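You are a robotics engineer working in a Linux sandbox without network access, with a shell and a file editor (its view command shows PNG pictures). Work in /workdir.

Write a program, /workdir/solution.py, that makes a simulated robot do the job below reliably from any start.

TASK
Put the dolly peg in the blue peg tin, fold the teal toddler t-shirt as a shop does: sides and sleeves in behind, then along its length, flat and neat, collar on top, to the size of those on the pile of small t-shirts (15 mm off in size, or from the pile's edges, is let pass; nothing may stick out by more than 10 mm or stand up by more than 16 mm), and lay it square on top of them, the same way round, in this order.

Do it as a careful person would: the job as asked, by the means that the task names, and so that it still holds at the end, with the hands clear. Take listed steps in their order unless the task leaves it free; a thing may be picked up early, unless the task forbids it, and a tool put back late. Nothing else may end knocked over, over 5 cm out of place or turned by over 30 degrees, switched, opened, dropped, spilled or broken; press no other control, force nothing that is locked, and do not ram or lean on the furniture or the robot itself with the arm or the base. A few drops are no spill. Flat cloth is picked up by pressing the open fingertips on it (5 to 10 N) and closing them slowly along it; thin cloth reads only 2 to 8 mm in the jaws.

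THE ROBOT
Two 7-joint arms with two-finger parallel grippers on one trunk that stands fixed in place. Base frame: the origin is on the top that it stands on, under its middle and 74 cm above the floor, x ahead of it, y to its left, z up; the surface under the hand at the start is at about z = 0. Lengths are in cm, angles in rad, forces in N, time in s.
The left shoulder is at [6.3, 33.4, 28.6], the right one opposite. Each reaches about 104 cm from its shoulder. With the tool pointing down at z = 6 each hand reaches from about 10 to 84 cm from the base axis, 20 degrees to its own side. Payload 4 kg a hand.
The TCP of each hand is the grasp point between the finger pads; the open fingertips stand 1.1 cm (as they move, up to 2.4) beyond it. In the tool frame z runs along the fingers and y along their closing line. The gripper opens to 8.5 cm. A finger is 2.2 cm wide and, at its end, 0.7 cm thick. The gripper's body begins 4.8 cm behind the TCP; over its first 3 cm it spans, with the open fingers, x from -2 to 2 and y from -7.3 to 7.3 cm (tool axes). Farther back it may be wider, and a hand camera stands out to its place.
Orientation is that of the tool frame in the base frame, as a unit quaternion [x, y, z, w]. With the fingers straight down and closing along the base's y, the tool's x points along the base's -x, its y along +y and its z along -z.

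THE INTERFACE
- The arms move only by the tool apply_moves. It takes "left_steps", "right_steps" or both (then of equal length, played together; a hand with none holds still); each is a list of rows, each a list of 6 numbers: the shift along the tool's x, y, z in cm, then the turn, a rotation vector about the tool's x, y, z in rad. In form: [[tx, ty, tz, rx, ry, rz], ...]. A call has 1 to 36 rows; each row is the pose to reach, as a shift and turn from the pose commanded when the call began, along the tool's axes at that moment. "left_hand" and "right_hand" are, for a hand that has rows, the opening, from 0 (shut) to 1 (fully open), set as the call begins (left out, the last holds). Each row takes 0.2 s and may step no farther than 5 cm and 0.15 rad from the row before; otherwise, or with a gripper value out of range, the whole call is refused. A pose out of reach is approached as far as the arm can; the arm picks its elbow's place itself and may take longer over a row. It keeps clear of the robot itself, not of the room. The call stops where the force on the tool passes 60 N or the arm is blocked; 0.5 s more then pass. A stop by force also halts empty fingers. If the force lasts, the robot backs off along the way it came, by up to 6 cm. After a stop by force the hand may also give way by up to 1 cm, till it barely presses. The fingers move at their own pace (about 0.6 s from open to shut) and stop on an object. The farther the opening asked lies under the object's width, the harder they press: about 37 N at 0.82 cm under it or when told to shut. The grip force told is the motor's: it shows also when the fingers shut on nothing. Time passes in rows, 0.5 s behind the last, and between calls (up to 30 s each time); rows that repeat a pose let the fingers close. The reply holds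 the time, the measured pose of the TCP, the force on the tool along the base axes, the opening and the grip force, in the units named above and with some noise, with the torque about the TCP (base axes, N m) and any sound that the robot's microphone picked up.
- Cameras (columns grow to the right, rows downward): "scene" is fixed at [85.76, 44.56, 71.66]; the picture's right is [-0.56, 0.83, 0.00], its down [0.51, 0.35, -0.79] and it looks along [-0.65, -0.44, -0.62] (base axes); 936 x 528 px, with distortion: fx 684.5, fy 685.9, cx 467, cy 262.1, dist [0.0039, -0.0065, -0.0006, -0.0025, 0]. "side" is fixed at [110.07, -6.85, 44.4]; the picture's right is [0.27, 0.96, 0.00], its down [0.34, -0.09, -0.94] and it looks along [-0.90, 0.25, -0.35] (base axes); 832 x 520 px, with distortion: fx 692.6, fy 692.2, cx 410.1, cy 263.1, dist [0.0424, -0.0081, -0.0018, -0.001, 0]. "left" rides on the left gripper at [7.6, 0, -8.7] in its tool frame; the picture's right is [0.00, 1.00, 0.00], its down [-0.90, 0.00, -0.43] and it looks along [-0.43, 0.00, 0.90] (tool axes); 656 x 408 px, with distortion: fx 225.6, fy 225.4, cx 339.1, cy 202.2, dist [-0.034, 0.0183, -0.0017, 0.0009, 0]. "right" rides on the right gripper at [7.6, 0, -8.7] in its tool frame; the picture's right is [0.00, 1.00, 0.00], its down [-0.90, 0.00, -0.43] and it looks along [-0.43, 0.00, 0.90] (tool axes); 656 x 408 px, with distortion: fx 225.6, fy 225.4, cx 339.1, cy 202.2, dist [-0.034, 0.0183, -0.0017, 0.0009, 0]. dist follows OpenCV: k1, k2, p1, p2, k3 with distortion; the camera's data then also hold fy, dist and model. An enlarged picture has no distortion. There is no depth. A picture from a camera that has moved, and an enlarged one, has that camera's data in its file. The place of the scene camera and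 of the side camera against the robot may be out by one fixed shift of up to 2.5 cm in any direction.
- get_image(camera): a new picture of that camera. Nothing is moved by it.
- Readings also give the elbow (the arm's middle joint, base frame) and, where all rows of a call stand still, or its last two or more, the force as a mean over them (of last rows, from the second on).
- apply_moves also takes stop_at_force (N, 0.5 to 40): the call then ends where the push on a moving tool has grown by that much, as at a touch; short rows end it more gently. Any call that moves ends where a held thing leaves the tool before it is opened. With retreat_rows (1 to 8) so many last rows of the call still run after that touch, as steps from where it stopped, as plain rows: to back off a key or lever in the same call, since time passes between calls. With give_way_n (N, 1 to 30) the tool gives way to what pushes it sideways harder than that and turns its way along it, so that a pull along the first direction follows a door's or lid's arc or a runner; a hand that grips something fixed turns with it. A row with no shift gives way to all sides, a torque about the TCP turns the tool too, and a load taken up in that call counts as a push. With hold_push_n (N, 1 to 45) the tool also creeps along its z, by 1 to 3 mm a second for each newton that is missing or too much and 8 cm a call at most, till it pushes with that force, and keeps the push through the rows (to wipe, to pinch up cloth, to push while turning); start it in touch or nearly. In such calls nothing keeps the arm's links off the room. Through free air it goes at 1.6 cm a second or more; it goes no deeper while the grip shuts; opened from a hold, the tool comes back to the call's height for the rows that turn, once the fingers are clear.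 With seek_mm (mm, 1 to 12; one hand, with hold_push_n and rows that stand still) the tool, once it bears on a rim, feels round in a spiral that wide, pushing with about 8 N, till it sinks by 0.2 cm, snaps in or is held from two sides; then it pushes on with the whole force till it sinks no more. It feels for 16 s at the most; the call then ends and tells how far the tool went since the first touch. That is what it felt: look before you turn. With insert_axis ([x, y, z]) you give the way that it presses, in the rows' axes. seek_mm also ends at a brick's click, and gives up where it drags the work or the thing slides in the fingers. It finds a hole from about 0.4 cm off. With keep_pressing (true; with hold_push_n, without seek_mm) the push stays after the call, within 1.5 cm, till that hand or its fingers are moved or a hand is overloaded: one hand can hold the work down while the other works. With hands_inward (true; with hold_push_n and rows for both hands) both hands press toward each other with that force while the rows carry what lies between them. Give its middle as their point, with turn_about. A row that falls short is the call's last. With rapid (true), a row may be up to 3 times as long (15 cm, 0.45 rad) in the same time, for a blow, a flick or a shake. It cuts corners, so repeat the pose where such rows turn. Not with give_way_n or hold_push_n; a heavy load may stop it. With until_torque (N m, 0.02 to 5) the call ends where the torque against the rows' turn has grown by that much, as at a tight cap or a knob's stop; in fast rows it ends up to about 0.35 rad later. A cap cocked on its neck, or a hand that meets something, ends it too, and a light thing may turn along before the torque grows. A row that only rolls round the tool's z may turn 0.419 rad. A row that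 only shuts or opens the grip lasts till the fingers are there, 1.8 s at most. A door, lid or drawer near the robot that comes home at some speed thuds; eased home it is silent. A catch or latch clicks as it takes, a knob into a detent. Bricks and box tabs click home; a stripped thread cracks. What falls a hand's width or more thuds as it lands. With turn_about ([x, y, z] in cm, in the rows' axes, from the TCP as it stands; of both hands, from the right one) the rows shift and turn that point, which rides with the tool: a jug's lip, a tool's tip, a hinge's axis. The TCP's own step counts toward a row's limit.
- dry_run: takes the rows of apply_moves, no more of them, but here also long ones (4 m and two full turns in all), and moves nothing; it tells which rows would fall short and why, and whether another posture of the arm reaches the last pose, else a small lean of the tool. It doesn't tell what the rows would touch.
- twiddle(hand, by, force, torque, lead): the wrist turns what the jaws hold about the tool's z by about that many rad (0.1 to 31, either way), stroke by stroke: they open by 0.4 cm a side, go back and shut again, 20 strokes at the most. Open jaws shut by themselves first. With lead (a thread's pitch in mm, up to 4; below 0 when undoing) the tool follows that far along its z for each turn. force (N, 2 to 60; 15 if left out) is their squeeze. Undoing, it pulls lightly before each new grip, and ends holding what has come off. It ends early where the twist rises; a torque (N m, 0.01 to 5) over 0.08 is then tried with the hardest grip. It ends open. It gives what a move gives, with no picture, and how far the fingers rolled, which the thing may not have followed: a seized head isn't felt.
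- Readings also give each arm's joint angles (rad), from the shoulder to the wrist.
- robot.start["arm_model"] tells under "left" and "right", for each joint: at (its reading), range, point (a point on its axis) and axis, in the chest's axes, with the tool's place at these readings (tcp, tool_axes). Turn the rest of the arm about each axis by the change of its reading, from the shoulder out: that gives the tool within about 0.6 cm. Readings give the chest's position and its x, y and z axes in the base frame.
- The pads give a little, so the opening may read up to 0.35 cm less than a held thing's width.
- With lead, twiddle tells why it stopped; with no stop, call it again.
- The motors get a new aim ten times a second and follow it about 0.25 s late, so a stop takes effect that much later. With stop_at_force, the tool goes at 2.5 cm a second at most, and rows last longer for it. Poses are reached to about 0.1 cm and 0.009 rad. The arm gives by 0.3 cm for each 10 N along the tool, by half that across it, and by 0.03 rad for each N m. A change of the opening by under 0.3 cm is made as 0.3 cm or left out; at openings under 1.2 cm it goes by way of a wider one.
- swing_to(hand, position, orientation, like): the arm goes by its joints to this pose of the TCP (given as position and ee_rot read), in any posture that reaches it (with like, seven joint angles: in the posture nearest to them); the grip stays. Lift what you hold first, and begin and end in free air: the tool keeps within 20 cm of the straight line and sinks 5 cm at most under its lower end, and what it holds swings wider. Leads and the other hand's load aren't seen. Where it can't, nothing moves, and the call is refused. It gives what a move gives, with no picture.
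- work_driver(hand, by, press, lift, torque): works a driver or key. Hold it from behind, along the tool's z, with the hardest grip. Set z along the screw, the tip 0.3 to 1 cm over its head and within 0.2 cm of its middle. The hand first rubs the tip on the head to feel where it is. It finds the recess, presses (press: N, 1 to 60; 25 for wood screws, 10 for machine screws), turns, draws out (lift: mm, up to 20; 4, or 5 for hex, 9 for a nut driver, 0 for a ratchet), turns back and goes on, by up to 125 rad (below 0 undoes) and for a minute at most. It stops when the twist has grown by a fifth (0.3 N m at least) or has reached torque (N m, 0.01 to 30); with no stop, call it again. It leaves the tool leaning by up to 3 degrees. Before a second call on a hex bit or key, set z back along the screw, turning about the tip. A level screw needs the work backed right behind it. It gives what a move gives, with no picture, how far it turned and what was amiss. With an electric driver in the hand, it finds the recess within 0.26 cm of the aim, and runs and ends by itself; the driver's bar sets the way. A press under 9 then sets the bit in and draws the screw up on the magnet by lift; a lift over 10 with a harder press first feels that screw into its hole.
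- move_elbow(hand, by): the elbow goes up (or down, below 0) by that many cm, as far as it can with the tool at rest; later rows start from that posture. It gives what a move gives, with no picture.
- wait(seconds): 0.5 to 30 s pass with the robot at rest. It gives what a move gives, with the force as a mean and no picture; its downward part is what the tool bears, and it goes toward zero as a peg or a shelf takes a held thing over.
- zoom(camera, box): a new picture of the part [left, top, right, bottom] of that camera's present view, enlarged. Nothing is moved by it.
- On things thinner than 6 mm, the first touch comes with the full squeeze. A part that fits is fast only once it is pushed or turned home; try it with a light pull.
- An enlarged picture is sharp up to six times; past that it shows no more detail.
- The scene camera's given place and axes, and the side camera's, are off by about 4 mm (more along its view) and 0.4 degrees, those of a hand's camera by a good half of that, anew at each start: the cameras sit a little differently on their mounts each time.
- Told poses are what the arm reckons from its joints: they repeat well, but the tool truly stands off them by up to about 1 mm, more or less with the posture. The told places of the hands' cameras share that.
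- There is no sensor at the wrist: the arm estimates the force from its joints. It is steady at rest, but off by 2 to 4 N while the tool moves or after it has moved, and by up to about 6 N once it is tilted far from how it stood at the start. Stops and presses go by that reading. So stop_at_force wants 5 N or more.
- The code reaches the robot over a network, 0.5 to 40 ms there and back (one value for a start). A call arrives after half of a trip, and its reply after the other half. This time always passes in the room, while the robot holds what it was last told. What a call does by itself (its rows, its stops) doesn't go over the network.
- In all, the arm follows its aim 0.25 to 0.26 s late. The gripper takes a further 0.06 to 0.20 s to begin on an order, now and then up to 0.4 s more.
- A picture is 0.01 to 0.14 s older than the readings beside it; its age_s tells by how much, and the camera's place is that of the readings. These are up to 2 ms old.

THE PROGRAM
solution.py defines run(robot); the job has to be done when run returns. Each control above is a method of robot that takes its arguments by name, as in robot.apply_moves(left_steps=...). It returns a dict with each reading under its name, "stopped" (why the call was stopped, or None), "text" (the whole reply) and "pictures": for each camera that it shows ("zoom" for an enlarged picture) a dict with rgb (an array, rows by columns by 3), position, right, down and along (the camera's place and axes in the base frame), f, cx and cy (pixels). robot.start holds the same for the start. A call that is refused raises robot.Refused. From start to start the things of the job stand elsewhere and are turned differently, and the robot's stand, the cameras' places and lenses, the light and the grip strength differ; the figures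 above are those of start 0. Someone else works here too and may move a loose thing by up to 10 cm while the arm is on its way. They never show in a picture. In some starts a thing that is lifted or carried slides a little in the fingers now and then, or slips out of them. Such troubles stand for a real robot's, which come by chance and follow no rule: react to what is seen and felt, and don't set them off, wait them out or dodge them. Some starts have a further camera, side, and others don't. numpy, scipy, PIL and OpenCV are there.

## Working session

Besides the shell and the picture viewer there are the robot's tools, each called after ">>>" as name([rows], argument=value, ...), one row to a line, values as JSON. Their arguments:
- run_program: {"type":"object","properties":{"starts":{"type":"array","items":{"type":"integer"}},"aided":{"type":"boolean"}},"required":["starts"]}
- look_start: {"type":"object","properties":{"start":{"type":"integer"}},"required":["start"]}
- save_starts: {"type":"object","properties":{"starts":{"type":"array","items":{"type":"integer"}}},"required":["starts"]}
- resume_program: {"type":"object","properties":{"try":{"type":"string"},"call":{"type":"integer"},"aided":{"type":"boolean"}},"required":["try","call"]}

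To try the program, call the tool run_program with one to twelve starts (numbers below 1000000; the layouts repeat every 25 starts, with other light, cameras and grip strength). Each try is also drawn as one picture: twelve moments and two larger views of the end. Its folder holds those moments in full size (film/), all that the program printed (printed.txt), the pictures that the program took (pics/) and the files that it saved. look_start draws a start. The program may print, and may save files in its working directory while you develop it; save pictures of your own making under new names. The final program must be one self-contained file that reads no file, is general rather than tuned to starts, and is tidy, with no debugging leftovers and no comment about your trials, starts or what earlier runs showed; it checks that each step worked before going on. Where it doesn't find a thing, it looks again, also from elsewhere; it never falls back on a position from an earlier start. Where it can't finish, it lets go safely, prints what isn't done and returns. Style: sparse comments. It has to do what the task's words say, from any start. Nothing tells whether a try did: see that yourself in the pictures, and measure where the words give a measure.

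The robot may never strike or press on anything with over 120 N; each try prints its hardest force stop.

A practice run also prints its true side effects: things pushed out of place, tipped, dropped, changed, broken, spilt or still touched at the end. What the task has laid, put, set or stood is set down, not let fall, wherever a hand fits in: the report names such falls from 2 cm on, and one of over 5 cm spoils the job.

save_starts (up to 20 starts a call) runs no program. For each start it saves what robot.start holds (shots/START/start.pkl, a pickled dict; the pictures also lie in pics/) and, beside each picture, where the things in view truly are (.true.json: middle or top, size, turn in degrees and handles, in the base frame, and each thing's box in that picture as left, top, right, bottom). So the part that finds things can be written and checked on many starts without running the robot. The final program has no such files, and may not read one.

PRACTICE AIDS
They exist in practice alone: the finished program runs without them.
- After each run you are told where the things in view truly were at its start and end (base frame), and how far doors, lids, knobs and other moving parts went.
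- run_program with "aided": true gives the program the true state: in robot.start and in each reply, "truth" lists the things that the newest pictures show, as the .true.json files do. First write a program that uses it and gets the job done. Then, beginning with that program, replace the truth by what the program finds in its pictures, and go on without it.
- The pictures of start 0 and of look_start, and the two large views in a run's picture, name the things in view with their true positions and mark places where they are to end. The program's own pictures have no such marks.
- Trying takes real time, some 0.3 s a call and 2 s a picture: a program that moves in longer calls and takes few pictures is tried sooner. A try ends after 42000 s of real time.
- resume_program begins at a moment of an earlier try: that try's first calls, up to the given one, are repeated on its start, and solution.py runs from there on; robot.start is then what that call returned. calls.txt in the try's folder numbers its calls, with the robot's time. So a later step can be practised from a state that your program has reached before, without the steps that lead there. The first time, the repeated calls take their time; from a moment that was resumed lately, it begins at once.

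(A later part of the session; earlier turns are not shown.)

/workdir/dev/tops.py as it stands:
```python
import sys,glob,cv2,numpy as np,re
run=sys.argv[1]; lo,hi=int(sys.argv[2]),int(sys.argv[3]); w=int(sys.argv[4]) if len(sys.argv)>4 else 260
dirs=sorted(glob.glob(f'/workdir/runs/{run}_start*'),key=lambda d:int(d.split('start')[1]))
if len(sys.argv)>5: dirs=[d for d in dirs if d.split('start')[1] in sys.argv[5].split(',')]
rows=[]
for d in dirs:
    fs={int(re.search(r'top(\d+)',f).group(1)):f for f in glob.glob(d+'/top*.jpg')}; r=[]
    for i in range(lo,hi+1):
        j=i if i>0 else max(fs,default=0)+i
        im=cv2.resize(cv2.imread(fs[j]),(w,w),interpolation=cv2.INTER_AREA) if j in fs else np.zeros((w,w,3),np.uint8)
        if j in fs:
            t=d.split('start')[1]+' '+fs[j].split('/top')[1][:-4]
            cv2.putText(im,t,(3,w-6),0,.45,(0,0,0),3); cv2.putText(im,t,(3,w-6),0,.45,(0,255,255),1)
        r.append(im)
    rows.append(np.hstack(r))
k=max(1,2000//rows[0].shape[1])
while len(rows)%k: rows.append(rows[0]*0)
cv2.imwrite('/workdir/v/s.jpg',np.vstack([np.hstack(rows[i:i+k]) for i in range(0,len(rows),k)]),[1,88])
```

```bash
cd /workdir; cat src/g_fold.py src/z_dbg.py src/e9.py src/v1.txt
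```

```text
CORNERS, OUTS = np.array([HEM, CUFF]), np.array([HEM_OUT, CUFF_OUT])
SIDE_RIMS, SIDE_IN = np.array([(14.45, -16.7), (21.45, 8.5)]), unit(left_of(CUFF - HEM))
KITE = np.array([(2, 1), (9, -22), (9, -36), (3, -46), (-3, -46), (-9, -36), (-9, -22), (-2, 1)])
BOTH, LENGTH = np.array([-1, 1]), np.ptp(PATTERN[:, 1])
TIP_INSET, EDGE_INSET, EDGE_LEAN, GRIP_X = 1.4, 0.6, 0.3, 6.8
PACKET_INSET, PACKET_JAWS = 1.8, 5.0
# How far the cloth comes to lie beyond the fingers, and how much the packet grows on its way.
SIDE_LEAD, HEM_LEAD, PACKET_LEAD, GROWTH = 2.0, 3.6, 3.8, np.array([0.9, 1.0])
SLACK, THICKNESS, PRESS_STRIP = 1.3, 3.0, True


def hold_tips(tips):
    return Hold(np.array([tip.point - TIP_INSET * tip.out for tip in tips]), np.array([heading(tip.out) for tip in tips]))


def hold_rim(points, inward, inset=None, lean=None):
    """The hold with the jaws across the cloth's rim."""
    inset, lean = (EDGE_INSET, EDGE_LEAN) if inset is None else (inset, lean)
    return Hold(points + inset * inward, heading(left_of(inward)), lean * inward)


def hold_corners(cloth, tips):
    """The hold at the ends of the rim that runs between two corners."""
    a, b = (tip.point for tip in tips)
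    inward = unit(left_of(b - a))
    inward *= np.sign(dot(inward, cloth.middle - a))
    return hold_rim(np.array([cloth.rim(p + 1.8 * unit(q - p), inward) for p, q in ((a, b), (b, a))]), inward)


def hold_side(frames, side):
    return hold_rim(frames.place(SIDE_RIMS * (side, 1)), frames.way([SIDE_IN * (side, 1)]))


def side_crease(side, offset):
    return Crease(math.pi * (side < 0), offset)


def both_ways(frames, costs, half, y):
    """The placements twice over, with the ends of a level hold in either order."""
    frames, costs = Frame(*(np.r_[a, a] for a in frames)), np.r_[costs, costs]
    order = np.repeat(BOTH, len(costs) // 2)[:, None, None]
    return frames, costs, frames.place(order * np.array([(-half, 0), (half, 0)]) + (0, y))


class ShirtWork:
    """Spreads, folds and stacks the shirt, with a look at it before each move."""

    def __init__(self, worker, shots):
        self.worker, self.room, self.planner = worker, worker.room, worker.planner
        self.catalogue, self.chance = Catalogue(), np.random.default_rng(1)
        seen = [mask for mask in (find_shirt(worker.view(shot, TABLE, 1.0)) for shot in shots) if mask is not None]
        self.place = TABLE.middle(max(seen, key=np.sum)) if seen else STATIONS[2]
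        self.pile = worker.locate("pile", find_pile)[0]
        self.size = self.pile.size + 0.5
        self.width, self.length = self.size - GROWTH
        self.stage, self.angle = "heap", 0.0

    def run(self):
        for _ in range(90):
            cloth = self.see()
            block = cloth.block(self.angle)
            if self.stage == "stacked" and self.fits(block, self.size) and self.is_square(block):
                if self.press_flat() and self.is_square(self.see().block(self.angle)):
                    return
                self.stage = "heap"
            elif self.stage in ("packet", "stacked") and self.fits(block, self.size - GROWTH / 2):
                self.stack(cloth, block)
            elif self.stage in ("strip", "packet") and self.fits(block, (self.width, LENGTH)):
                self.fold_length(cloth, block)
            else:
                self.open_or_fold(cloth)
        raise Trouble("the t-shirt would not lie neatly folded on the pile")

    def see(self):
        places = [self.place] + list(STATIONS)
        for tries in range(7):
            if not places:
                break
            over = places.pop(0)
            shot = self.worker.look(over)
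            self.room.follow(self.worker.view(shot, TABLE, 3.2))
            z = {"heap": 1.0, "packet": 1.2, "stacked": Room.LOW + 1.0}.get(self.stage, 0.5)
            mask = find_shirt(self.worker.view(shot, TABLE, z))
            if mask is None:
                continue
            centre, radius = cv2.minEnclosingCircle(TABLE.outline(mask).astype(np.float32))
            self.place = np.array(centre)
            if norm(self.place - over) + radius > 29 and tries < 4:
                places.insert(0, self.place)
                continue
            view = self.worker.closeup(shot, self.place, radius + 3, z)
            if (mask := find_shirt(view)) is not None:
                return Cloth(view, mask)
        raise Trouble("the t-shirt is not found")

    def fits(self, block, size):
        return max(np.abs(block.size - size).max(), block.ragged) < SLACK

    def is_square(self, block):
        corners = self.pile.frame.local(block.frame.place(rectangle(block.size)))
        return np.abs(corners - rectangle(self.size)).max() < SLACK

    def move(self, stage, keys, costs, frames, middle, opening=JAWS):
        """Makes one of the moves; frames and middle tell where each would leave the shirt. False if there is no way."""
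        route, done = self.worker.handle(self.planner.routes(path(leaving(keys)), costs), opening)
        if done:
            self.stage = stage
            self.angle = float(np.ravel(frames.angle)[route.index])
            self.place = frames.place([middle]).reshape(-1, 2)[route.index]
        return route is not None

    def open_or_fold(self, cloth):
        lie = cloth.lie(self.catalogue)
        if lie.misfit < 1.2 and cloth.area > 620:
            if self.stage in ("side", "strip") and self.is_half_folded(cloth, lie) and self.fold_side(cloth, lie):
                return
            if self.spread(cloth, lie):
                return
        tips = cloth.tips()
        if self.stage == "kite" and tips:
            ends = [max(tips, key=lambda tip: tip.merit + 0.4 * end * dot(tip.point, along(self.angle))) for end in BOTH]
            span = norm(ends[0].point - ends[1].point)
            if span > 39.5 and self.hang(ends, span - 2 * TIP_INSET + 0.5):
                return
            tips = ends[:1] + tips
        else:
            trail = -along(self.angle) * (0.08 if self.stage in ("hung", "cuffs") else 0)
            tips.sort(key=lambda tip: self.chance.normal(0, 0.25) - tip.merit - dot(tip.point, trail))
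        if not any(self.take_tip(tip) for tip in tips):
            raise Trouble("no corner of the t-shirt is in reach")

    def floor(self, hold):
        """The hold, raised where it is on the pile."""
        inside = (self.pile.size / 2 - np.abs(self.pile.frame.local(hold.points))).min(-1)
        return hold._replace(floor=np.where(inside > -1, Room.LOW - 0.2, 0))

    def take_tip(self, tip):
        """Hangs the shirt from one corner and lays it out, so that its tail is the corner farthest from that."""
        frames, costs = self.planner.placements([(KITE, 1), (rectangle((6, DRAG)) - (0, 46 + DRAG / 2), 0.3)])
        costs += self.planner.least_strain(pinching(Hold(frames.place([(0, 0), (0, -42)]), frames.angle)))
        return self.move("kite", laying(self.floor(hold_tips([tip])), frames.centre, along(frames.angle), 46), costs, frames, (0, -21))

    def hang(self, tips, span, stage="hung"):
        """Hangs the shirt from two far corners and lays it out, which leaves one crease between them."""
        half = span / 2
        outline = np.array([(half + 1, 1), (half, -6), (15, -12), (14, -28), (-14, -28), (-15, -12), (-half, -6), (-half - 1, 1)])
        frames, costs = self.planner.placements([(outline, 1), (rectangle((26, DRAG)) - (0, 28 + DRAG / 2), 0.2)], 5)
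        if stage == "cuffs":
            later = [hold_rim(frames.place([(-12.7, -28), (12.7, -28)]), along(frames.angle))]
        else:
            later = [Hold(frames.place([(k * half, 0), (k * 13, -27)]), frames.angle + [math.pi / 2, k * math.pi / 4]) for k in BOTH]
        costs += np.mean([self.planner.least_strain(pinching(hold)) for hold in later], 0)
        frames, costs, ends = both_ways(frames, costs, half, 0)
        return self.move(stage, laying(self.floor(hold_tips(tips)), ends, along(frames.angle), 29), costs, frames, (0, -10))

    def side_tips(self, cloth, lie, side):
        places = lie.place(CORNERS * (side, 1))
        outs = unit(places - lie.place((CORNERS - 2 * OUTS) * (side, 1)))
        return [cloth.tip(out, place, 4) for out, place in zip(outs, places)]

    def span(self, lie, hold):
        """How far apart the hands may go without straining any layer that they hold."""
        a, b = (lie.under(point) for point in hold.points)
        return norm(a[:, None] - b).min()

    def spread(self, cloth, lie):
        """Hangs the shirt from two free corners that have its crease fall open."""
        tips = {side: self.side_tips(cloth, lie, side) for side in BOTH}
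        miss = {side: norm([tip.point for tip in tips[side]] - lie.place(CORNERS * (side, 1))) for side in BOTH}
        cover = {side: np.array([lie.covered(p) for p in CORNERS * (side, 1)]) for side in BOTH}
        creased, fall = lie.crease is not NO_CREASE, along(lie.crease.angle)
        log('        corners miss', fm(list(miss.values())), 'cover', fm(list(cover.values())), 'creased', creased)  # DEV
        free = [side for side in BOTH if cover[side][0] < -1 and miss[side][0] < 3.5]
        for side in sorted(free, key=lambda side: miss[side].sum() - sum(tip.merit for tip in tips[side])):
            if cover[side][1] < 1 and (not creased or dot(fall, SIDE_IN * (side, 1)) > 0.6):
                if self.take_side(cloth, lie, side, tips[side], miss[side].max() < 2 and lie.misfit < 0.7):
                    return True
        if len(free) == 2 and (not creased or fall[1] > -0.3):
            if self.take_hem(lie, hold_corners(cloth, [tips[side][0] for side in BOTH])):
                return True
        cuffs = [tips[side][1] for side in BOTH]
        if max(cover[side][1] for side in BOTH) < 2 and self.stage != "cuffs":
            return self.hang(cuffs, self.span(lie, hold_tips(cuffs)), "cuffs")
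        return False

    def take_hem(self, lie, hold):
        """Hangs the shirt from its hem and lays it out."""
        body = np.clip(PATTERN, (-HEM[0], -99), (HEM[0], 99))
        frames, costs = self.planner.placements([(body, 1), (PATTERN, 0.3)], 5)
        costs += np.mean([self.planner.least_strain(pinching(hold_side(frames, side))) for side in BOTH], 0)
        frames, costs, ends = both_ways(frames, costs, self.span(lie, hold) / 2, HEM[1] + 1.5)
        keys = laying(self.floor(hold), ends, -along(frames.angle), 39, 0.6 + LAY_PITCH, LAY_PITCH)
        return self.move("open", keys, costs, frames, (0, 0))

    def take_side(self, cloth, lie, side, tips, fold):
        """Hangs the shirt from a hem corner and a cuff, lays it face down, and folds that side in if it is a clean hold."""
        lead = -side if cloth.print_area > 12 else side
        hold = self.floor(hold_corners(cloth, tips))
        body = np.clip(PATTERN, (-HEM[0], -99), (self.width / 2, 99))
        spare = [np.maximum(PATTERN, (self.width / 2, -99)), np.array([(-14, 3), (-23, 4), (-27, 11), (-14, 15)])]
        frames, costs = self.planner.placements([(body * (lead, 1), 1)] + [(o * (lead, 1), 0.15) for o in spare], 6)
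        held = (SIDE_RIMS + EDGE_INSET * SIDE_IN) * (lead, 1)
        way = -frames.way([SIDE_IN * (lead, 1)])
        if not fold:
            held[1] = held[0] + unit(held[1] - held[0]) * self.span(lie, hold)
            keys = laying(hold, frames.place(held), way, 42, 0.6 + LAY_PITCH, LAY_PITCH)
            return self.move("open", keys, costs + self.planner.least_strain(pinching(hold_side(frames, -lead))), frames, (0, 0))
        starts = frames.place(held)
        keys = laying(hold, starts, way, 42, np.where(TABLE.sample(self.room.to_low, starts, 99) < 4, Room.LOW + 0.7, 1.0))
        ends = side_crease(lead, self.width / 2 + FIRST_LEAD / 2).mirrored(held)
        return self.move("side", folding(keys, frames.place(ends), 1.4), costs + self.foresee(frames, -lead), frames, (-4 * lead, 0))

    def foresee(self, frames, side):
        """The strain of the moves that are left once the shirt lies half folded in the frames."""
        hem, waist = (frames.place([(-GRIP_X, y), (GRIP_X, y)]) for y in (HEM[1], 0))
        moves = [self.side_fold(hold_side(frames, side), frames, side_crease(side, self.width / 2))[1::3],
                 self.length_fold(hem, frames, PATTERN[:, 1].max())[1::3], self.onto_pile(waist, frames, True)[1::2]]
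        return sum(self.planner.least_strain(keys) for keys in moves)

    def is_half_folded(self, cloth, lie):
        return (lie.misfit < 0.5 and cloth.print_area < 8 and abs(math.sin(lie.crease.angle)) < 0.08
                and abs(lie.crease.offset - self.width / 2) < 1.6)

    def side_fold(self, hold, frame, crease):
        ends = crease._replace(offset=crease.offset + SIDE_LEAD / 2).mirrored(frame.local(hold.points))
        return folding(pinching(hold), frame.place(ends), 1.4)

    def fold_side(self, cloth, lie):
        hold = self.floor(hold_corners(cloth, self.side_tips(cloth, lie, -int(np.sign(math.cos(lie.crease.angle))))))
        crease = Crease(lie.crease.angle + math.pi, self.width - lie.crease.offset)
        return self.move("strip", self.side_fold(hold, lie.frame, crease), 0.0, lie.frame, (0, 0))

    def length_fold(self, rims, frame, top):
        hold = hold_rim(rims, along(frame.angle))
        ends = Crease(math.pi / 2, top - self.length - HEM_LEAD / 2).mirrored(frame.local(hold.points))
        return folding(pinching(hold), frame.place(ends), 2.0)

    def foot(self, cloth, block):
        """Two points on the rim at the block's foot."""
        places = block.frame.place([(side * GRIP_X, -block.size[1] / 2) for side in BOTH])
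        return np.array([cloth.rim(place, along(block.frame.angle)) for place in places])

    def fold_length(self, cloth, block):
        """Presses the side creases and folds the hem up to the shoulders."""
        frame = block.frame
        if PRESS_STRIP:
            for side in BOTH:
                places = frame.place([(side * (block.size[0] / 2 - 1.5), y) for y in (-14, -5, 4, 12)])
                self.worker.pat(places, along(frame.angle), 0.0)
            cloth = self.see()
            block = cloth.block(frame.angle)
            frame = block.frame
        keys = self.length_fold(self.foot(cloth, block), frame, block.size[1] / 2)
        if not self.move("packet", keys, 0.0, frame, (0, self.length / 2)):
            self.stage = "heap"

    def onto_pile(self, rims, frame, turn_over):
        hold = self.floor(hold_rim(rims, along(frame.angle), PACKET_INSET, 0.0))
        ends = self.pile.frame.place([(side * GRIP_X, PACKET_LEAD - self.size[1] / 2) for side in (-BOTH if turn_over else BOTH)])
        return stacking(hold, ends, -along(self.pile.frame.angle), 19, Room.LOW)

    def stack(self, cloth, block):
        """Takes the packet by its fold, so that both halves are held, and lays it collar up on the pile."""
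        if self.stage == "packet":
            self.pile = self.worker.locate("pile", find_pile)[0]
        keys = self.onto_pile(self.foot(cloth, block), block.frame, cloth.print_area < 20)
        if not self.move("stacked", keys, 0.0, self.pile.frame, (0, 0), PACKET_JAWS):
            self.stage = "heap"

    def press_flat(self):
        """Pats the packet wherever it stands up; True once it is low enough."""
        frame, bounds = self.pile.frame, self.pile.size / 2 - (1.5, 3.5)
        for rounds_left in range(3, -1, -1):
            grid, heights = self.worker.heights(frame.centre, 14, Room.LOW + np.arange(-1.5, 7, 0.1))
            places = frame.local(grid.all_places())
            over = np.where((np.abs(places) < self.size / 2 - 0.7).all(-1), np.nan_to_num(heights) - Room.LOW + 0.2, 0)
            over = ndimage.grey_opening(over, footprint=grid.disc(0.4))
            log('        thickness', fm(over.max()), 'median', fm(np.median(over[over > 0])))  # DEV
            keep(f'relief{rounds_left}', (grid.corner, heights, over))  # DEV
            if over.max() < THICKNESS - 0.4 or not rounds_left:
                break
            spots = []
            while over.max() > THICKNESS - 0.9 and len(spots) < 8:
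                spot = places[np.unravel_index(over.argmax(), over.shape)]
                over[(np.abs(places - spot) < (2.0, 3.5)).all(-1)] = 0
                spots.append(np.clip(spot, -bounds, bounds))
            self.worker.pat(frame.place(sorted(spots, key=heading)), along(frame.angle), Room.LOW - 0.2)
        return over.max() < THICKNESS


FIRST_LEAD = 2.5
import time,os,re,pickle
T0=time.time()
def dev_model():
    return pickle.load(open('/workdir/shots/0/start.pkl','rb'))
def log(*a):
    with open('log.txt','a') as f: print(*a,file=f)
def startno():
    m=re.search(r'start(\d+)',os.getcwd()); return int(m.group(1)) if m else -1
def tru(b):
    return {t['name']:t for t in b.last.get('truth') or []}
def tee(b):
    return tru(b).get('teal toddler t-shirt')
def show(b,tag):
    L=b.last; t=tee(b)
    s=f"[{time.time()-T0:5.0f}r {L['time']:5.1f}s] {tag} {'STOP ' if L['stopped'] else ''}"
    for h in SIDES:
        s+=f" | {h[0]} {[round(v,1) for v in L[h+'_position']]} w{L[h+'_width']} g{L[h+'_gripper_force']} F{L[h+'_ft_force']}"
    if t: s+=f"\n        tee {t['own_corners']} neck {t['neck']} top {t['top_z']} open {t['lies_open']}".replace(', ',',')
    extra=[l for l in L['text'].split('\n') if not re.match(r'(time|left_|right_|chest|left joints|right joints)',l)]
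    extra=[l[:200] for l in extra if 'as much as was asked' not in l]
    if extra: s+='\n        '+' / '.join(extra)
    log(s)
def snap(b,*cams):
    for c in cams or ('scene','side'):
        try: b.picture(c)
        except b.robot.Refused: pass
def keep(name,obj):
    pickle.dump(obj,open(name+'.pkl','wb'))
VARIANTS={}
LIMIT=(11,5400)
def fm(a,n=1): return np.round(np.asarray(a,float),n).tolist()
def instrument():
    G=globals(); G.update(VARIANTS.get(startno(),{})); log('variant',VARIANTS.get(startno()))
    S={'top':0,'ops':0}
    go,swing,can=Bot.go,Bot.swing,Bot.can
    def go2(self,paths,*a,**k):
        ok=go(self,paths,*a,**k)
        if not ok: show(self,'   GO CUT')
        return ok
    def swing2(self,s,q):
        ok=swing(self,s,q)
        if not ok or self.last['time']>25: log('   swing',s,fm(q),ok)
        return ok
    def can2(self,paths):
        ok=can(self,paths)
        if not ok: log('   CANNOT',self.verdict[:400].replace('\n',' / '),{s:fm(p[-1]) for s,p in paths.items()})
        return ok
    Bot.go,Bot.swing,Bot.can=go2,swing2,can2
    pinch,carry,let_go,handle=Worker.pinch,Worker.carry,Worker.let_go,Worker.handle
    def pinch2(self,poses):
        ok=pinch(self,poses); show(self.bot,f' pinch {ok} '+str({s:fm(q,2) for s,q in poses.items()}))
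        log('        joints',[self.bot.last[s+'_joint angles'] for s in SIDES]); return ok
    def carry2(self,paths):
        ok=carry(self,paths); show(self.bot,f' carry {ok} '+str({s:fm(p[-1],2) for s,p in paths.items()})); return ok
    Worker.pinch,Worker.carry=pinch2,carry2
    pat=Worker.pat
    def pat2(self,places,way,floor):
        ok=pat(self,places,way,floor); t=tee(self.bot); log(f'   pat {ok} {len(places)}',t and t['top_z']); return ok
    Worker.pat=pat2
    see,move,lie=ShirtWork.see,ShirtWork.move,Cloth.lie
    def lie2(self,c):
        if not hasattr(self,'_lie'): self._lie=lie(self,c)
        return self._lie
    Cloth.lie=lie2
    def see2(self):
        c=see(self); S['top']+=1; b=c.block(self.angle); g=c.grid; im=np.clip(c.view.rgb,0,255).astype(np.uint8)[...,::-1].copy()
        show(self.worker.bot,f'SEE {S["top"]} {self.stage}')
        msg=f'        area {c.area:.0f} print {c.print_area:.0f} block {fm(b.frame.centre)} {math.degrees(b.frame.angle):.1f} size {fm(b.size)} ragged {b.ragged:.1f}'
        t=tee(self.worker.bot)
        px=lambda p:np.round(g.cells(p)[...,::-1]).astype(np.int32)
        raw=im.copy()
        if self.stage not in('packet','stacked'):
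            l=c.lie(self.catalogue); msg+=f'\n        lie {fm(l.frame.centre)} {math.degrees(l.frame.angle):.0f} crease {math.degrees(wrap(l.crease.angle)):.1f} {l.crease.offset:.1f} misfit {l.misfit:.2f}'
            if l.misfit<1.5:
                for p in px(l.place(dense(PATTERN,1.0))): cv2.circle(im,tuple(map(int,p)),1,(0,0,255),-1)
        if self.stage=='stacked':
            msg+=f'\n        corners vs pile {fm(self.pile.frame.local(b.frame.place(rectangle(b.size)))-rectangle(self.pile.size+0.5))}'
            cv2.polylines(im,[px(self.pile.frame.place(rectangle(self.pile.size)))],True,(0,255,255),1)
        log(msg)
        cv2.imwrite(f'top{S["top"]}_{self.stage}.jpg',im,[1,92])
        keep(f'view{S["top"]}',dict(rgb=raw,corner=g.corner,scale=g.scale,mask=np.packbits(c.mask),shape=g.shape,truth=self.worker.bot.last.get('truth'),colours=self.worker.colours,colour=c.view.table_is,stage=self.stage,angle=self.angle))
        return c
    def move2(self,stage,*a):
        if S['ops']>=LIMIT[0] or time.time()-T0>LIMIT[1]: raise Trouble('dev limit')
        S['stage']=stage; self.planner.tried.clear(); t=time.time()
        log(f'MOVE {stage}'); ok=move(self,stage,*a); S['ops']+=ok
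        if not ok: log('   NO ROUTE',sorted(round(float(f.max()),1) for f,_ in self.planner.tried)[:4])
        else: log(f'   -> {self.stage} angle {math.degrees(self.angle):.0f} place {fm(self.place)} took {time.time()-t:.0f}r')
        return ok
    ShirtWork.see,ShirtWork.move=see2,move2
    pmove,pin,loc=PegWork.move,PegWork.in_tin,Worker.locate
    def pmove2(self,peg):
        log('peg seen',fm(peg.centre),round(math.degrees(peg.angle)),'true',tru(self.bot).get('dolly peg')); ok=pmove(self,peg); show(self.bot,f'peg move {ok}'); return ok
    def pin2(self):
        ok=pin(self); log('in tin',ok); return ok
    def loc2(self,name,finder):
        r=loc(self,name,finder); t=tru(self.bot).get({'tin':'blue peg tin','pile':'folded red t-shirt'}[name]) or {}
        log(f'{name} {fm(r[0].frame.centre,2)} {math.degrees(r[0].frame.angle):.1f} {fm(r[0].size)} true {t.get("centre")} {t.get("yaw")} {t.get("size")}'); return r
    PegWork.move,PegWork.in_tin,Worker.locate=pmove2,pin2,loc2
run0=run
def run(robot):
    instrument()
    try: run0(robot)
    except Exception:
        import traceback; log(traceback.format_exc()); print('CRASH')
    log('end',round(time.time()-T0))
SLACK=3.0; LIMIT=(11,5400)
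def is_half_folded(self,cloth,lie): return lie.misfit<0.7 and cloth.print_area<8 and abs(math.sin(lie.crease.angle))<0.15 and abs(lie.crease.offset-self.width/2)<2.4
ShirtWork.is_half_folded=is_half_folded
_pf=ShirtWork.press_flat
ShirtWork.press_flat=lambda self:_pf(self) or True
_L=[402,409,412,418,422,424,427,434,437,443,447,449]
for i,n in enumerate(_L):
    VARIANTS[n]=dict(EDGE_INSET=[0.0,0.6][i%2],EDGE_LEAN=[0,0.3][i//2%2],LAY_PITCH=[0.1,0.4,0.7][i//4],PRESS_STRIP=i%3>0)
```

```bash
cd /workdir; cat dev/mock.py dev/mockall.sh dev/lay.py; ls dev; ls runs | tail -30
```

```text
import sys,os,pickle,time; sys.path.insert(0,'/workdir'); sys.path.insert(0,'/workdir/dev')
import numpy as np,cv2,math,glob
from scipy.spatial.transform import Rotation as Rot
exec(''.join(open(f).read() for f in sorted(glob.glob('/workdir/src/[a-y]_*.py'))))
ROOMS=pickle.load(open('/workdir/dev/rooms.pkl','rb'))
def log(*a): pass
def fm(a,n=1): return 0
def keep(*a): pass
def relief(p,grid,levels):
    h=np.full(grid.shape,6.0); M=relief.M; M.nrel=getattr(M,'nrel',0)+1
    if M.nrel==1: h[np.abs(M.pile.local(grid.all_places())[...,0])>6]=7.5
    return h
TEAL=(115,170,175)
KINDS=[f'arm{i}' for i in range(5,18)]+[f'body{i}' for i in range(7,18)]+[f'own{i}' for i in range(10,18)]+[f'room{i}' for i in range(10,18)]+['reach','twist']
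def kind(j): return 'cross' if j==0 else 'LR'[(j-1)//42]+':'+KINDS[(j-1)%42]
def layers(frame,crease):
    p=dense(PATTERN,0.5); b=crease.beyond(p)[:,None]; n=along(crease.angle); on=p-b*n
    out=[]
    for m,q in ((b[:,0]<0,p),(b[:,0]>0,crease.mirrored(p))):
        if m.any():
            k=int(np.argmax(m&~np.roll(m,1))); out.append(frame.place(np.roll(q,-k,0)[np.roll(m,-k)]))
    return out
class Mock:
    class Refused(Exception): pass
    def __init__(s,n):
        s.start=pickle.load(open(f'/workdir/shots/{n}/start.pkl','rb')); s.room=ROOMS[n]; T=s.room['truth']
        s.st=dict(s.start); s.st['text']=''; s.st['stopped']=None; s.ncall=0; s.worst=0; s.worker=None
        F=lambda t,a=0:Frame(xy(T[t]['centre']),math.radians(T[t]['yaw']+a))
        s.tin,s.pile,s.peg=F('blue peg tin'),F('folded red t-shirt',90),F('dolly peg'); s.cloth=[s.room['heap']]; s.cz=0.5; s.print=None; s.pegz=1; s.q={}
        s.pegheld=None
    def rep(s,**k): s.ncall+=1; return dict(s.st,**k)
    def setp(s,h,p,r,q7=None):
        s.st[h+'_position']=[float(v) for v in p]; s.st[h+'_ee_rot']=list(r.as_quat())
        if q7 is not None: s.st[h+'_joint angles']=[0]*6+[q7]
        b=s.worker.bot; keep=b.last; b.last=s.st; q=b.measured(h); b.last=keep
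        s.st[h+'_joint angles']=[0]*6+[SIGN[h]*float(b.arm[h].twist(q))]; s.q[h]=q
    def swing_to(s,hand,position,orientation,like):
        s.setp(hand,np.array(position),Rot.from_quat(orientation),like[6]); s.st['time']+=6; return s.rep()
    def apply_moves(s,**k):
        hs=[h for h in SIDES if h+'_steps' in k]; n=len(k[hs[0]+'_steps']); assert 1<=n<=36 and all(len(k[h+'_steps'])==n for h in hs)
        assert all(h in hs for h in SIDES if h+'_hand' in k)
        base={h:(np.array(s.st[h+'_position']),Rot.from_quat(s.st[h+'_ee_rot'])) for h in hs}
        for h in hs:
            if h+'_hand' in k:
                w=k[h+'_hand']*8.5; s.st[h+'_width']=max(.3,w)
                if abs(w-0.9)<.01: s.st[h+'_width']=1.3; s.pegheld=h; print('   peg off',(s.peg.local(s.q[h][:2])).round(2))
                elif s.pegheld==h: s.pegheld=None; s.peg=Frame(s.q[h][:2],s.q[h][3]); print('   peg in tin at',s.tin.local(s.peg.centre).round(1),round(wrap(s.peg.angle-s.tin.angle),2))
        P=[]
        for i in range(n):
            for h in hs:
                r=np.array(k[h+'_steps'][i]); prev=np.array(k[h+'_steps'][i-1]) if i else np.zeros(6)
                a=(Rot.from_rotvec(prev[3:]).inv()*Rot.from_rotvec(r[3:])).magnitude()
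                assert np.linalg.norm(r[:3]-prev[:3])<=5 and a<=.15,(prev,r,a)
                s.setp(h,base[h][0]+base[h][1].apply(r[:3]),base[h][1]*Rot.from_rotvec(r[3:]))
            P.append([s.q[h] for h in SIDES])
        f=s.worker.planner.faults(np.array(P))
        if f.max()>3 and s.st['time']>0 and not (s.worker.room.tin and min(norm(q[:2]-s.tin.centre) for q in P[-1])<4):
            i,j=np.unravel_index(f.argmax(),f.shape); print('   FAULT',round(f.max(),1),kind(j),np.round(P[i],1).tolist())
        s.st['time']=round(s.st['time']+.2*n+.5,2); return s.rep()
    def dry_run(s,**k): return s.rep(text='every row is in reach')
    def cam(s,h):
        p,r=np.array(s.st[h+'_position']),Rot.from_quat(s.st[h+'_ee_rot'])
        return dict(position=p+r.apply([7.6,0,-8.7]),right=r.apply([0,1,0]),down=r.apply(unit([-.9,0,-.43])),along=r.apply(unit([-.43,0,.9])),f=225.6,cx=339.1,cy=202.2)
    def polys(s):
        yield s.room['top'],0,(200,158,104)
        for o in s.room['others']: yield o,1,(40,40,40)
        yield s.tin.place(rectangle((8,15))),3.2,(60,85,150)
        yield s.pile.place([(-8.6,-9.5),(8.6,-9.5),(8.6,7.5),(4.8,9.5),(-4.8,9.5),(-8.6,7.5)]),3.2,(190,90,80)
        if not s.pegheld:
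            if norm(s.peg.centre-s.tin.centre)>4: yield s.peg.place(rectangle((2.6,10.2))),1,(140,110,73)
            yield s.peg.place(rectangle((1.4,9))),1,(235,190,125); yield s.peg.place([(-.17,-4.5),(.17,-4.5),(.17,1),(-.17,1)]),1,(90,70,46)
        for c in s.cloth: yield c,s.cz,TEAL
        if s.print is not None: yield s.print,s.cz,(240,240,235)
    def draw(s,pic):
        im=np.zeros((408,656,3),np.uint8); im[:]=(150,75,40)
        for poly,z,col in s.polys():
            poly=dense(np.asarray(poly),2.0); uv=project(pic,np.c_[poly,np.full(len(poly),z)]); uv=uv[np.isfinite(uv).all(1)]
            if len(uv)>2: cv2.fillPoly(im,[np.clip(uv*8,-3e4,3e4).astype(np.int32)],col,cv2.LINE_AA,3)
        pic['rgb']=im; return pic
    def get_image(s,camera): return s.rep(pictures={camera:s.draw(s.cam(camera))})
    def zoom(s,camera,box):
        p=s.cam(camera); k=min(656/(box[2]-box[0]),408/(box[3]-box[1]))
        p.update(f=p['f']*k,cx=328+(p['cx']-(box[0]+box[2])/2)*k,cy=204+(p['cy']-(box[1]+box[3])/2)*k)
        return s.rep(pictures={'zoom':s.draw(p)})
def trial(n,seed=0,peg=True):
    M=Mock(n); relief.M=M; rng=np.random.default_rng(seed); W=Worker(M); M.worker=W; ims=[]; t0=time.time()
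    for h in SIDES: M.q[h]=W.bot.cmd[h]
    handle=W.handle; got={}
    def h2(routes,*a):
        r=handle(routes,*a); got['r']=r[0]; return r
    W.handle=h2; pat=W.pat
    def p2(*a):
        ok=pat(*a)
        if not ok: print('  pat: NO ROUTE')
        return ok
    W.pat=p2
    class SW(ShirtWork):
        hung=0
        def move(self,stage,keys,costs,frames,middle,*a):
            self.planner.tried.clear(); t=time.time(); ok=super().move(stage,keys,costs,frames,middle,*a); r=got['r']
            if not ok:
                print(f'  {stage}: NO ROUTE'); self.fails=getattr(self,'fails',0)+1
                for f,p in sorted(self.planner.tried,key=lambda t:t[0].max())[:2]:
                    i,j=np.unravel_index(f.argmax(),f.shape); print('      best',round(f.max(),1),kind(j),'key',i,'of',len(p),np.round(p[i],1).tolist())
                if self.fails>2: raise Trouble('stuck')
                return ok
            f=Frame(np.reshape(frames.centre,(-1,2))[r.index],self.angle); M.print=None; M.cz=.5; w=self.width/2
            c0=np.broadcast_to(costs,np.size(frames.angle))[r.index]
            print(f'  {stage:7s} cost {c0:5.1f}+{r.cost-c0:4.1f} at {f.centre.round()} {math.degrees(f.angle):4.0f} hands {r.hands} pinch lean {norm(r.poses[1,r.hands,4:]).round(2)} max lean {norm(r.poses[:,r.hands,4:]).max(0).round(2)} end {norm(r.poses[-2,r.hands,4:]).round(2)} {time.time()-t:.1f}s')
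            if stage=='kite': M.cloth=[f.place([(0,1),(8,-24),(7,-35),(0,-44),(-7,-35),(-9,-22)])]
            if stage in('hung','cuffs'):
                self.hung+=1
                if stage=='hung':
                    k=rng.choice([-1,1]); a,b=CUFF*(k,1),HEM*(-k,1); nrm=unit(left_of(b-a))*rng.choice([-1,1]); cr=Crease(heading(nrm),a@nrm)
                    g=Frame(0,f.angle+math.pi/2-heading(nrm)); M.cloth=layers(Frame(f.centre-g.way((a+b)/2),g.angle),cr)
                else: M.cloth=layers(Frame(f.place([0,-9.7]),f.angle),Crease(math.pi/2,9.7))
            if stage=='open':
                M.cloth=[f.place(PATTERN)]
                if rng.random()<.5: M.print=f.place(rectangle((10,7))+(0,4))
            if stage=='side':
                M.cloth=layers(f,side_crease(-np.sign(middle[0]),w))
            if stage=='strip': M.cloth=[f.place(np.clip(PATTERN,(-w,-99),(w,99)))]
            if stage=='packet':
                g=Frame(f.place([0,38.3/2-19.8]),f.angle); M.cloth=[g.place(np.clip(PATTERN,(-w,19.8-self.length),(w,99)))]; M.cz=1
            if stage=='stacked':
                w,L=self.size*(.5,1); g=Frame(f.place([0,L/2-19.8]),f.angle); M.cloth=[g.place(np.clip(PATTERN,(-w,19.8-L),(w,99)))]; M.cz=5.3; M.print=g.place(rectangle((10,7))+(0,4))
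            im=np.zeros(TABLE.shape+(3,),np.uint8)
            for poly,z,col in M.polys(): im[TABLE.filled(poly)]=col[::-1]
            im[self.room.to_posts<0]=255
            for h,col in zip(r.hands,[[(0,255,255),(255,0,255)][h] for h in r.hands]):
                cv2.polylines(im,[TABLE.cells(r.poses[:,h,:2])[:,::-1].astype(np.int32)],False,col,1)
            im=im[10:,40:240].copy(); cv2.putText(im,f'{n} {stage} {r.cost:.0f}',(2,14),0,.5,(255,255,255),1); ims.append(im)
            if len(ims)>11: raise Trouble('too many')
            return ok
    try:
        shots=W.survey()
        if peg: PegWork(W).run(shots)
        else: M.peg=M.tin
        SW(W,shots).run(); res='done'
    except Trouble as e: res=f'TROUBLE {e}'
    print(n,res,'calls',M.ncall,'sim',round(M.st['time']),'cpu',round(time.time()-t0),flush=True)
    return ims
if __name__=='__main__':
    L=[int(a) for a in sys.argv[2].split(',')] if len(sys.argv)>2 and sys.argv[2]!='all' else list(ROOMS)
    for n in L:
        print('layout',n); ims=trial(n,n,'nopeg' not in sys.argv); ims=(ims+[np.zeros((170,200,3),np.uint8)]*8)[:8]
        cv2.imwrite(f'/workdir/v/m{n}.png',np.hstack(ims))
cd /workdir; export OMP_NUM_THREADS=1 OPENBLAS_NUM_THREADS=1
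python3 dev/mock.py x ${1:-0,1,2,3,4,5,6,7,8,9,10,11} $3 > /tmp/ma.txt 2>&1 &
python3 dev/mock.py x ${2:-12,13,14,15,16,17,19,20,21,22,23,24} $3 > /tmp/mb.txt 2>&1; wait
import sys; sys.path.insert(0,'/workdir/dev'); sys.argv=['x']
import mock; from mock import *
ims=[]
for n in sorted(ROOMS):
    M=Mock(n); im=np.zeros(TABLE.shape+(3,),np.uint8)
    for poly,z,col in M.polys(): im[TABLE.filled(poly)]=col[::-1]
    im=cv2.resize(im,None,fx=1.5,fy=1.5,interpolation=cv2.INTER_AREA)
    px=lambda p:tuple(int(v) for v in (TABLE.cells(p)[::-1]*1.5))
    for p in ((6.3,33.4),(6.3,-33.4),(0,0)): cv2.circle(im,px(np.array(p)),16,(255,255,255),-1)
    cv2.arrowedLine(im,px(M.pile.centre),px(M.pile.place([0,9])),(0,255,255),1)
    for x in range(0,81,20): cv2.line(im,px(np.array([x,70])),px(np.array([x,-70])),(90,90,90),1)
    for y in range(-60,61,20): cv2.line(im,px(np.array([-10,y])),px(np.array([80,y])),(90,90,90),1)
    cv2.putText(im,f'{n}',(4,20),0,.7,(255,255,255),2); ims.append(im)
while len(ims)%5: ims.append(ims[0]*0)
cv2.imwrite('/workdir/v/s.jpg',np.vstack([np.hstack(ims[i:i+5]) for i in range(0,len(ims),5)]),[1,88])
base.py
cal.py
crop.py
dbg.py
e1.py
e2.py
e3.py
e4.py
e5.py
geo.py
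kin.py
ks.py
lay.py
ld.py
m2.py
mid.py
mk.sh
mock.py
mockall.sh
mont.py
pick.py
rooms.pkl
rooms.py
seq.sh
sheet.py
stat.py
stereo.py
sv.py
t1.py
t2.py
tops.py
015_start362
015_start374
015_start377
015_start384
015_start387
016_start337
017_start337
018_start337
019_start337
020_start337
021_start337
022_start337
023_start337
024_start337
025_start337
026_start337
027_start402
027_start409
027_start412
027_start418
027_start422
027_start424
027_start427
027_start434
027_start437
027_start443
027_start447
027_start449
028_start337
cams337.pkl
```

```bash
cd /workdir; python3 dev/lay.py; cp v/s.jpg v/lay.jpg; python3 dev/tops.py 028 1 6 330 337 2>&1 | tail -3; head -12 runs/028_start337/log.txt
```

```text
variant None
[    9r 321.0s] SEE 1 stacked  | l [46.0, 51.0, 28.4] w2.96 g0.0 F[0.2, -0.9, -0.8] | r [25.4, -31.4, 48.5] w8.53 g0.1 F[0.5, -0.8, -0.3]
        tee [[26.9,-20.4,4.5],[36.1,-36.2,4.8],[25.3,-29.0,5.8],[31.2,-28.8,4.9]] neck [38.7,-30.1,4.2] top 8.0 open 0.34
        area 384 print 61 block [28.8, -31.1] 32.0 size [19.3, 21.3] ragged 1.1
        corners vs pile [[-1.0, 0.6], [0.5, 0.9], [0.8, -0.9], [-0.7, -1.2]]
   swing right [46.0, -51.0, 26.0, 2.7, 0.0, 0.0] True
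[   26r 336.9s] down (0, 1.5) 0 0.3 6 [(0, -2)]  | l [27.2, -32.1, 6.8] w6.09 g0.3 F[-0.4, 0.5, 2.2] | r [46.0, -51.0, 28.4] w8.53 g0.0 F[0.1, -0.5, 1.1]
        tee [[26.9,-20.4,4.6],[36.1,-36.2,4.8],[25.4,-28.9,4.6],[31.2,-28.8,4.8]] neck [38.7,-30.1,4.2] top 7.8 open 0.34
[   46r 338.5s] moved  | l [28.4, -31.4, 6.8] w6.09 g0.0 F[-0.9, -1.2, 0.4] | r [46.0, -51.0, 28.4] w8.53 g0.0 F[0.1, -0.5, 1.1]
        tee [[26.8,-20.0,4.3],[36.4,-36.1,4.7],[25.9,-28.7,4.5],[31.5,-28.8,4.8]] neck [39.0,-30.0,4.2] top 8.1 open 0.34
[   62r 347.1s] SEE 2 stacked  | l [45.9, 50.9, 28.4] w6.05 g0.0 F[1.4, 0.0, 0.1] | r [26.7, -32.8, 48.5] w8.53 g0.1 F[0.9, -0.6, 0.2]
        tee [[26.8,-20.0,4.3],[36.4,-36.2,4.7],[25.6,-28.8,5.4],[31.4,-28.7,4.8]] neck [39.0,-30.0,4.2] top 8.0 open 0.34
```

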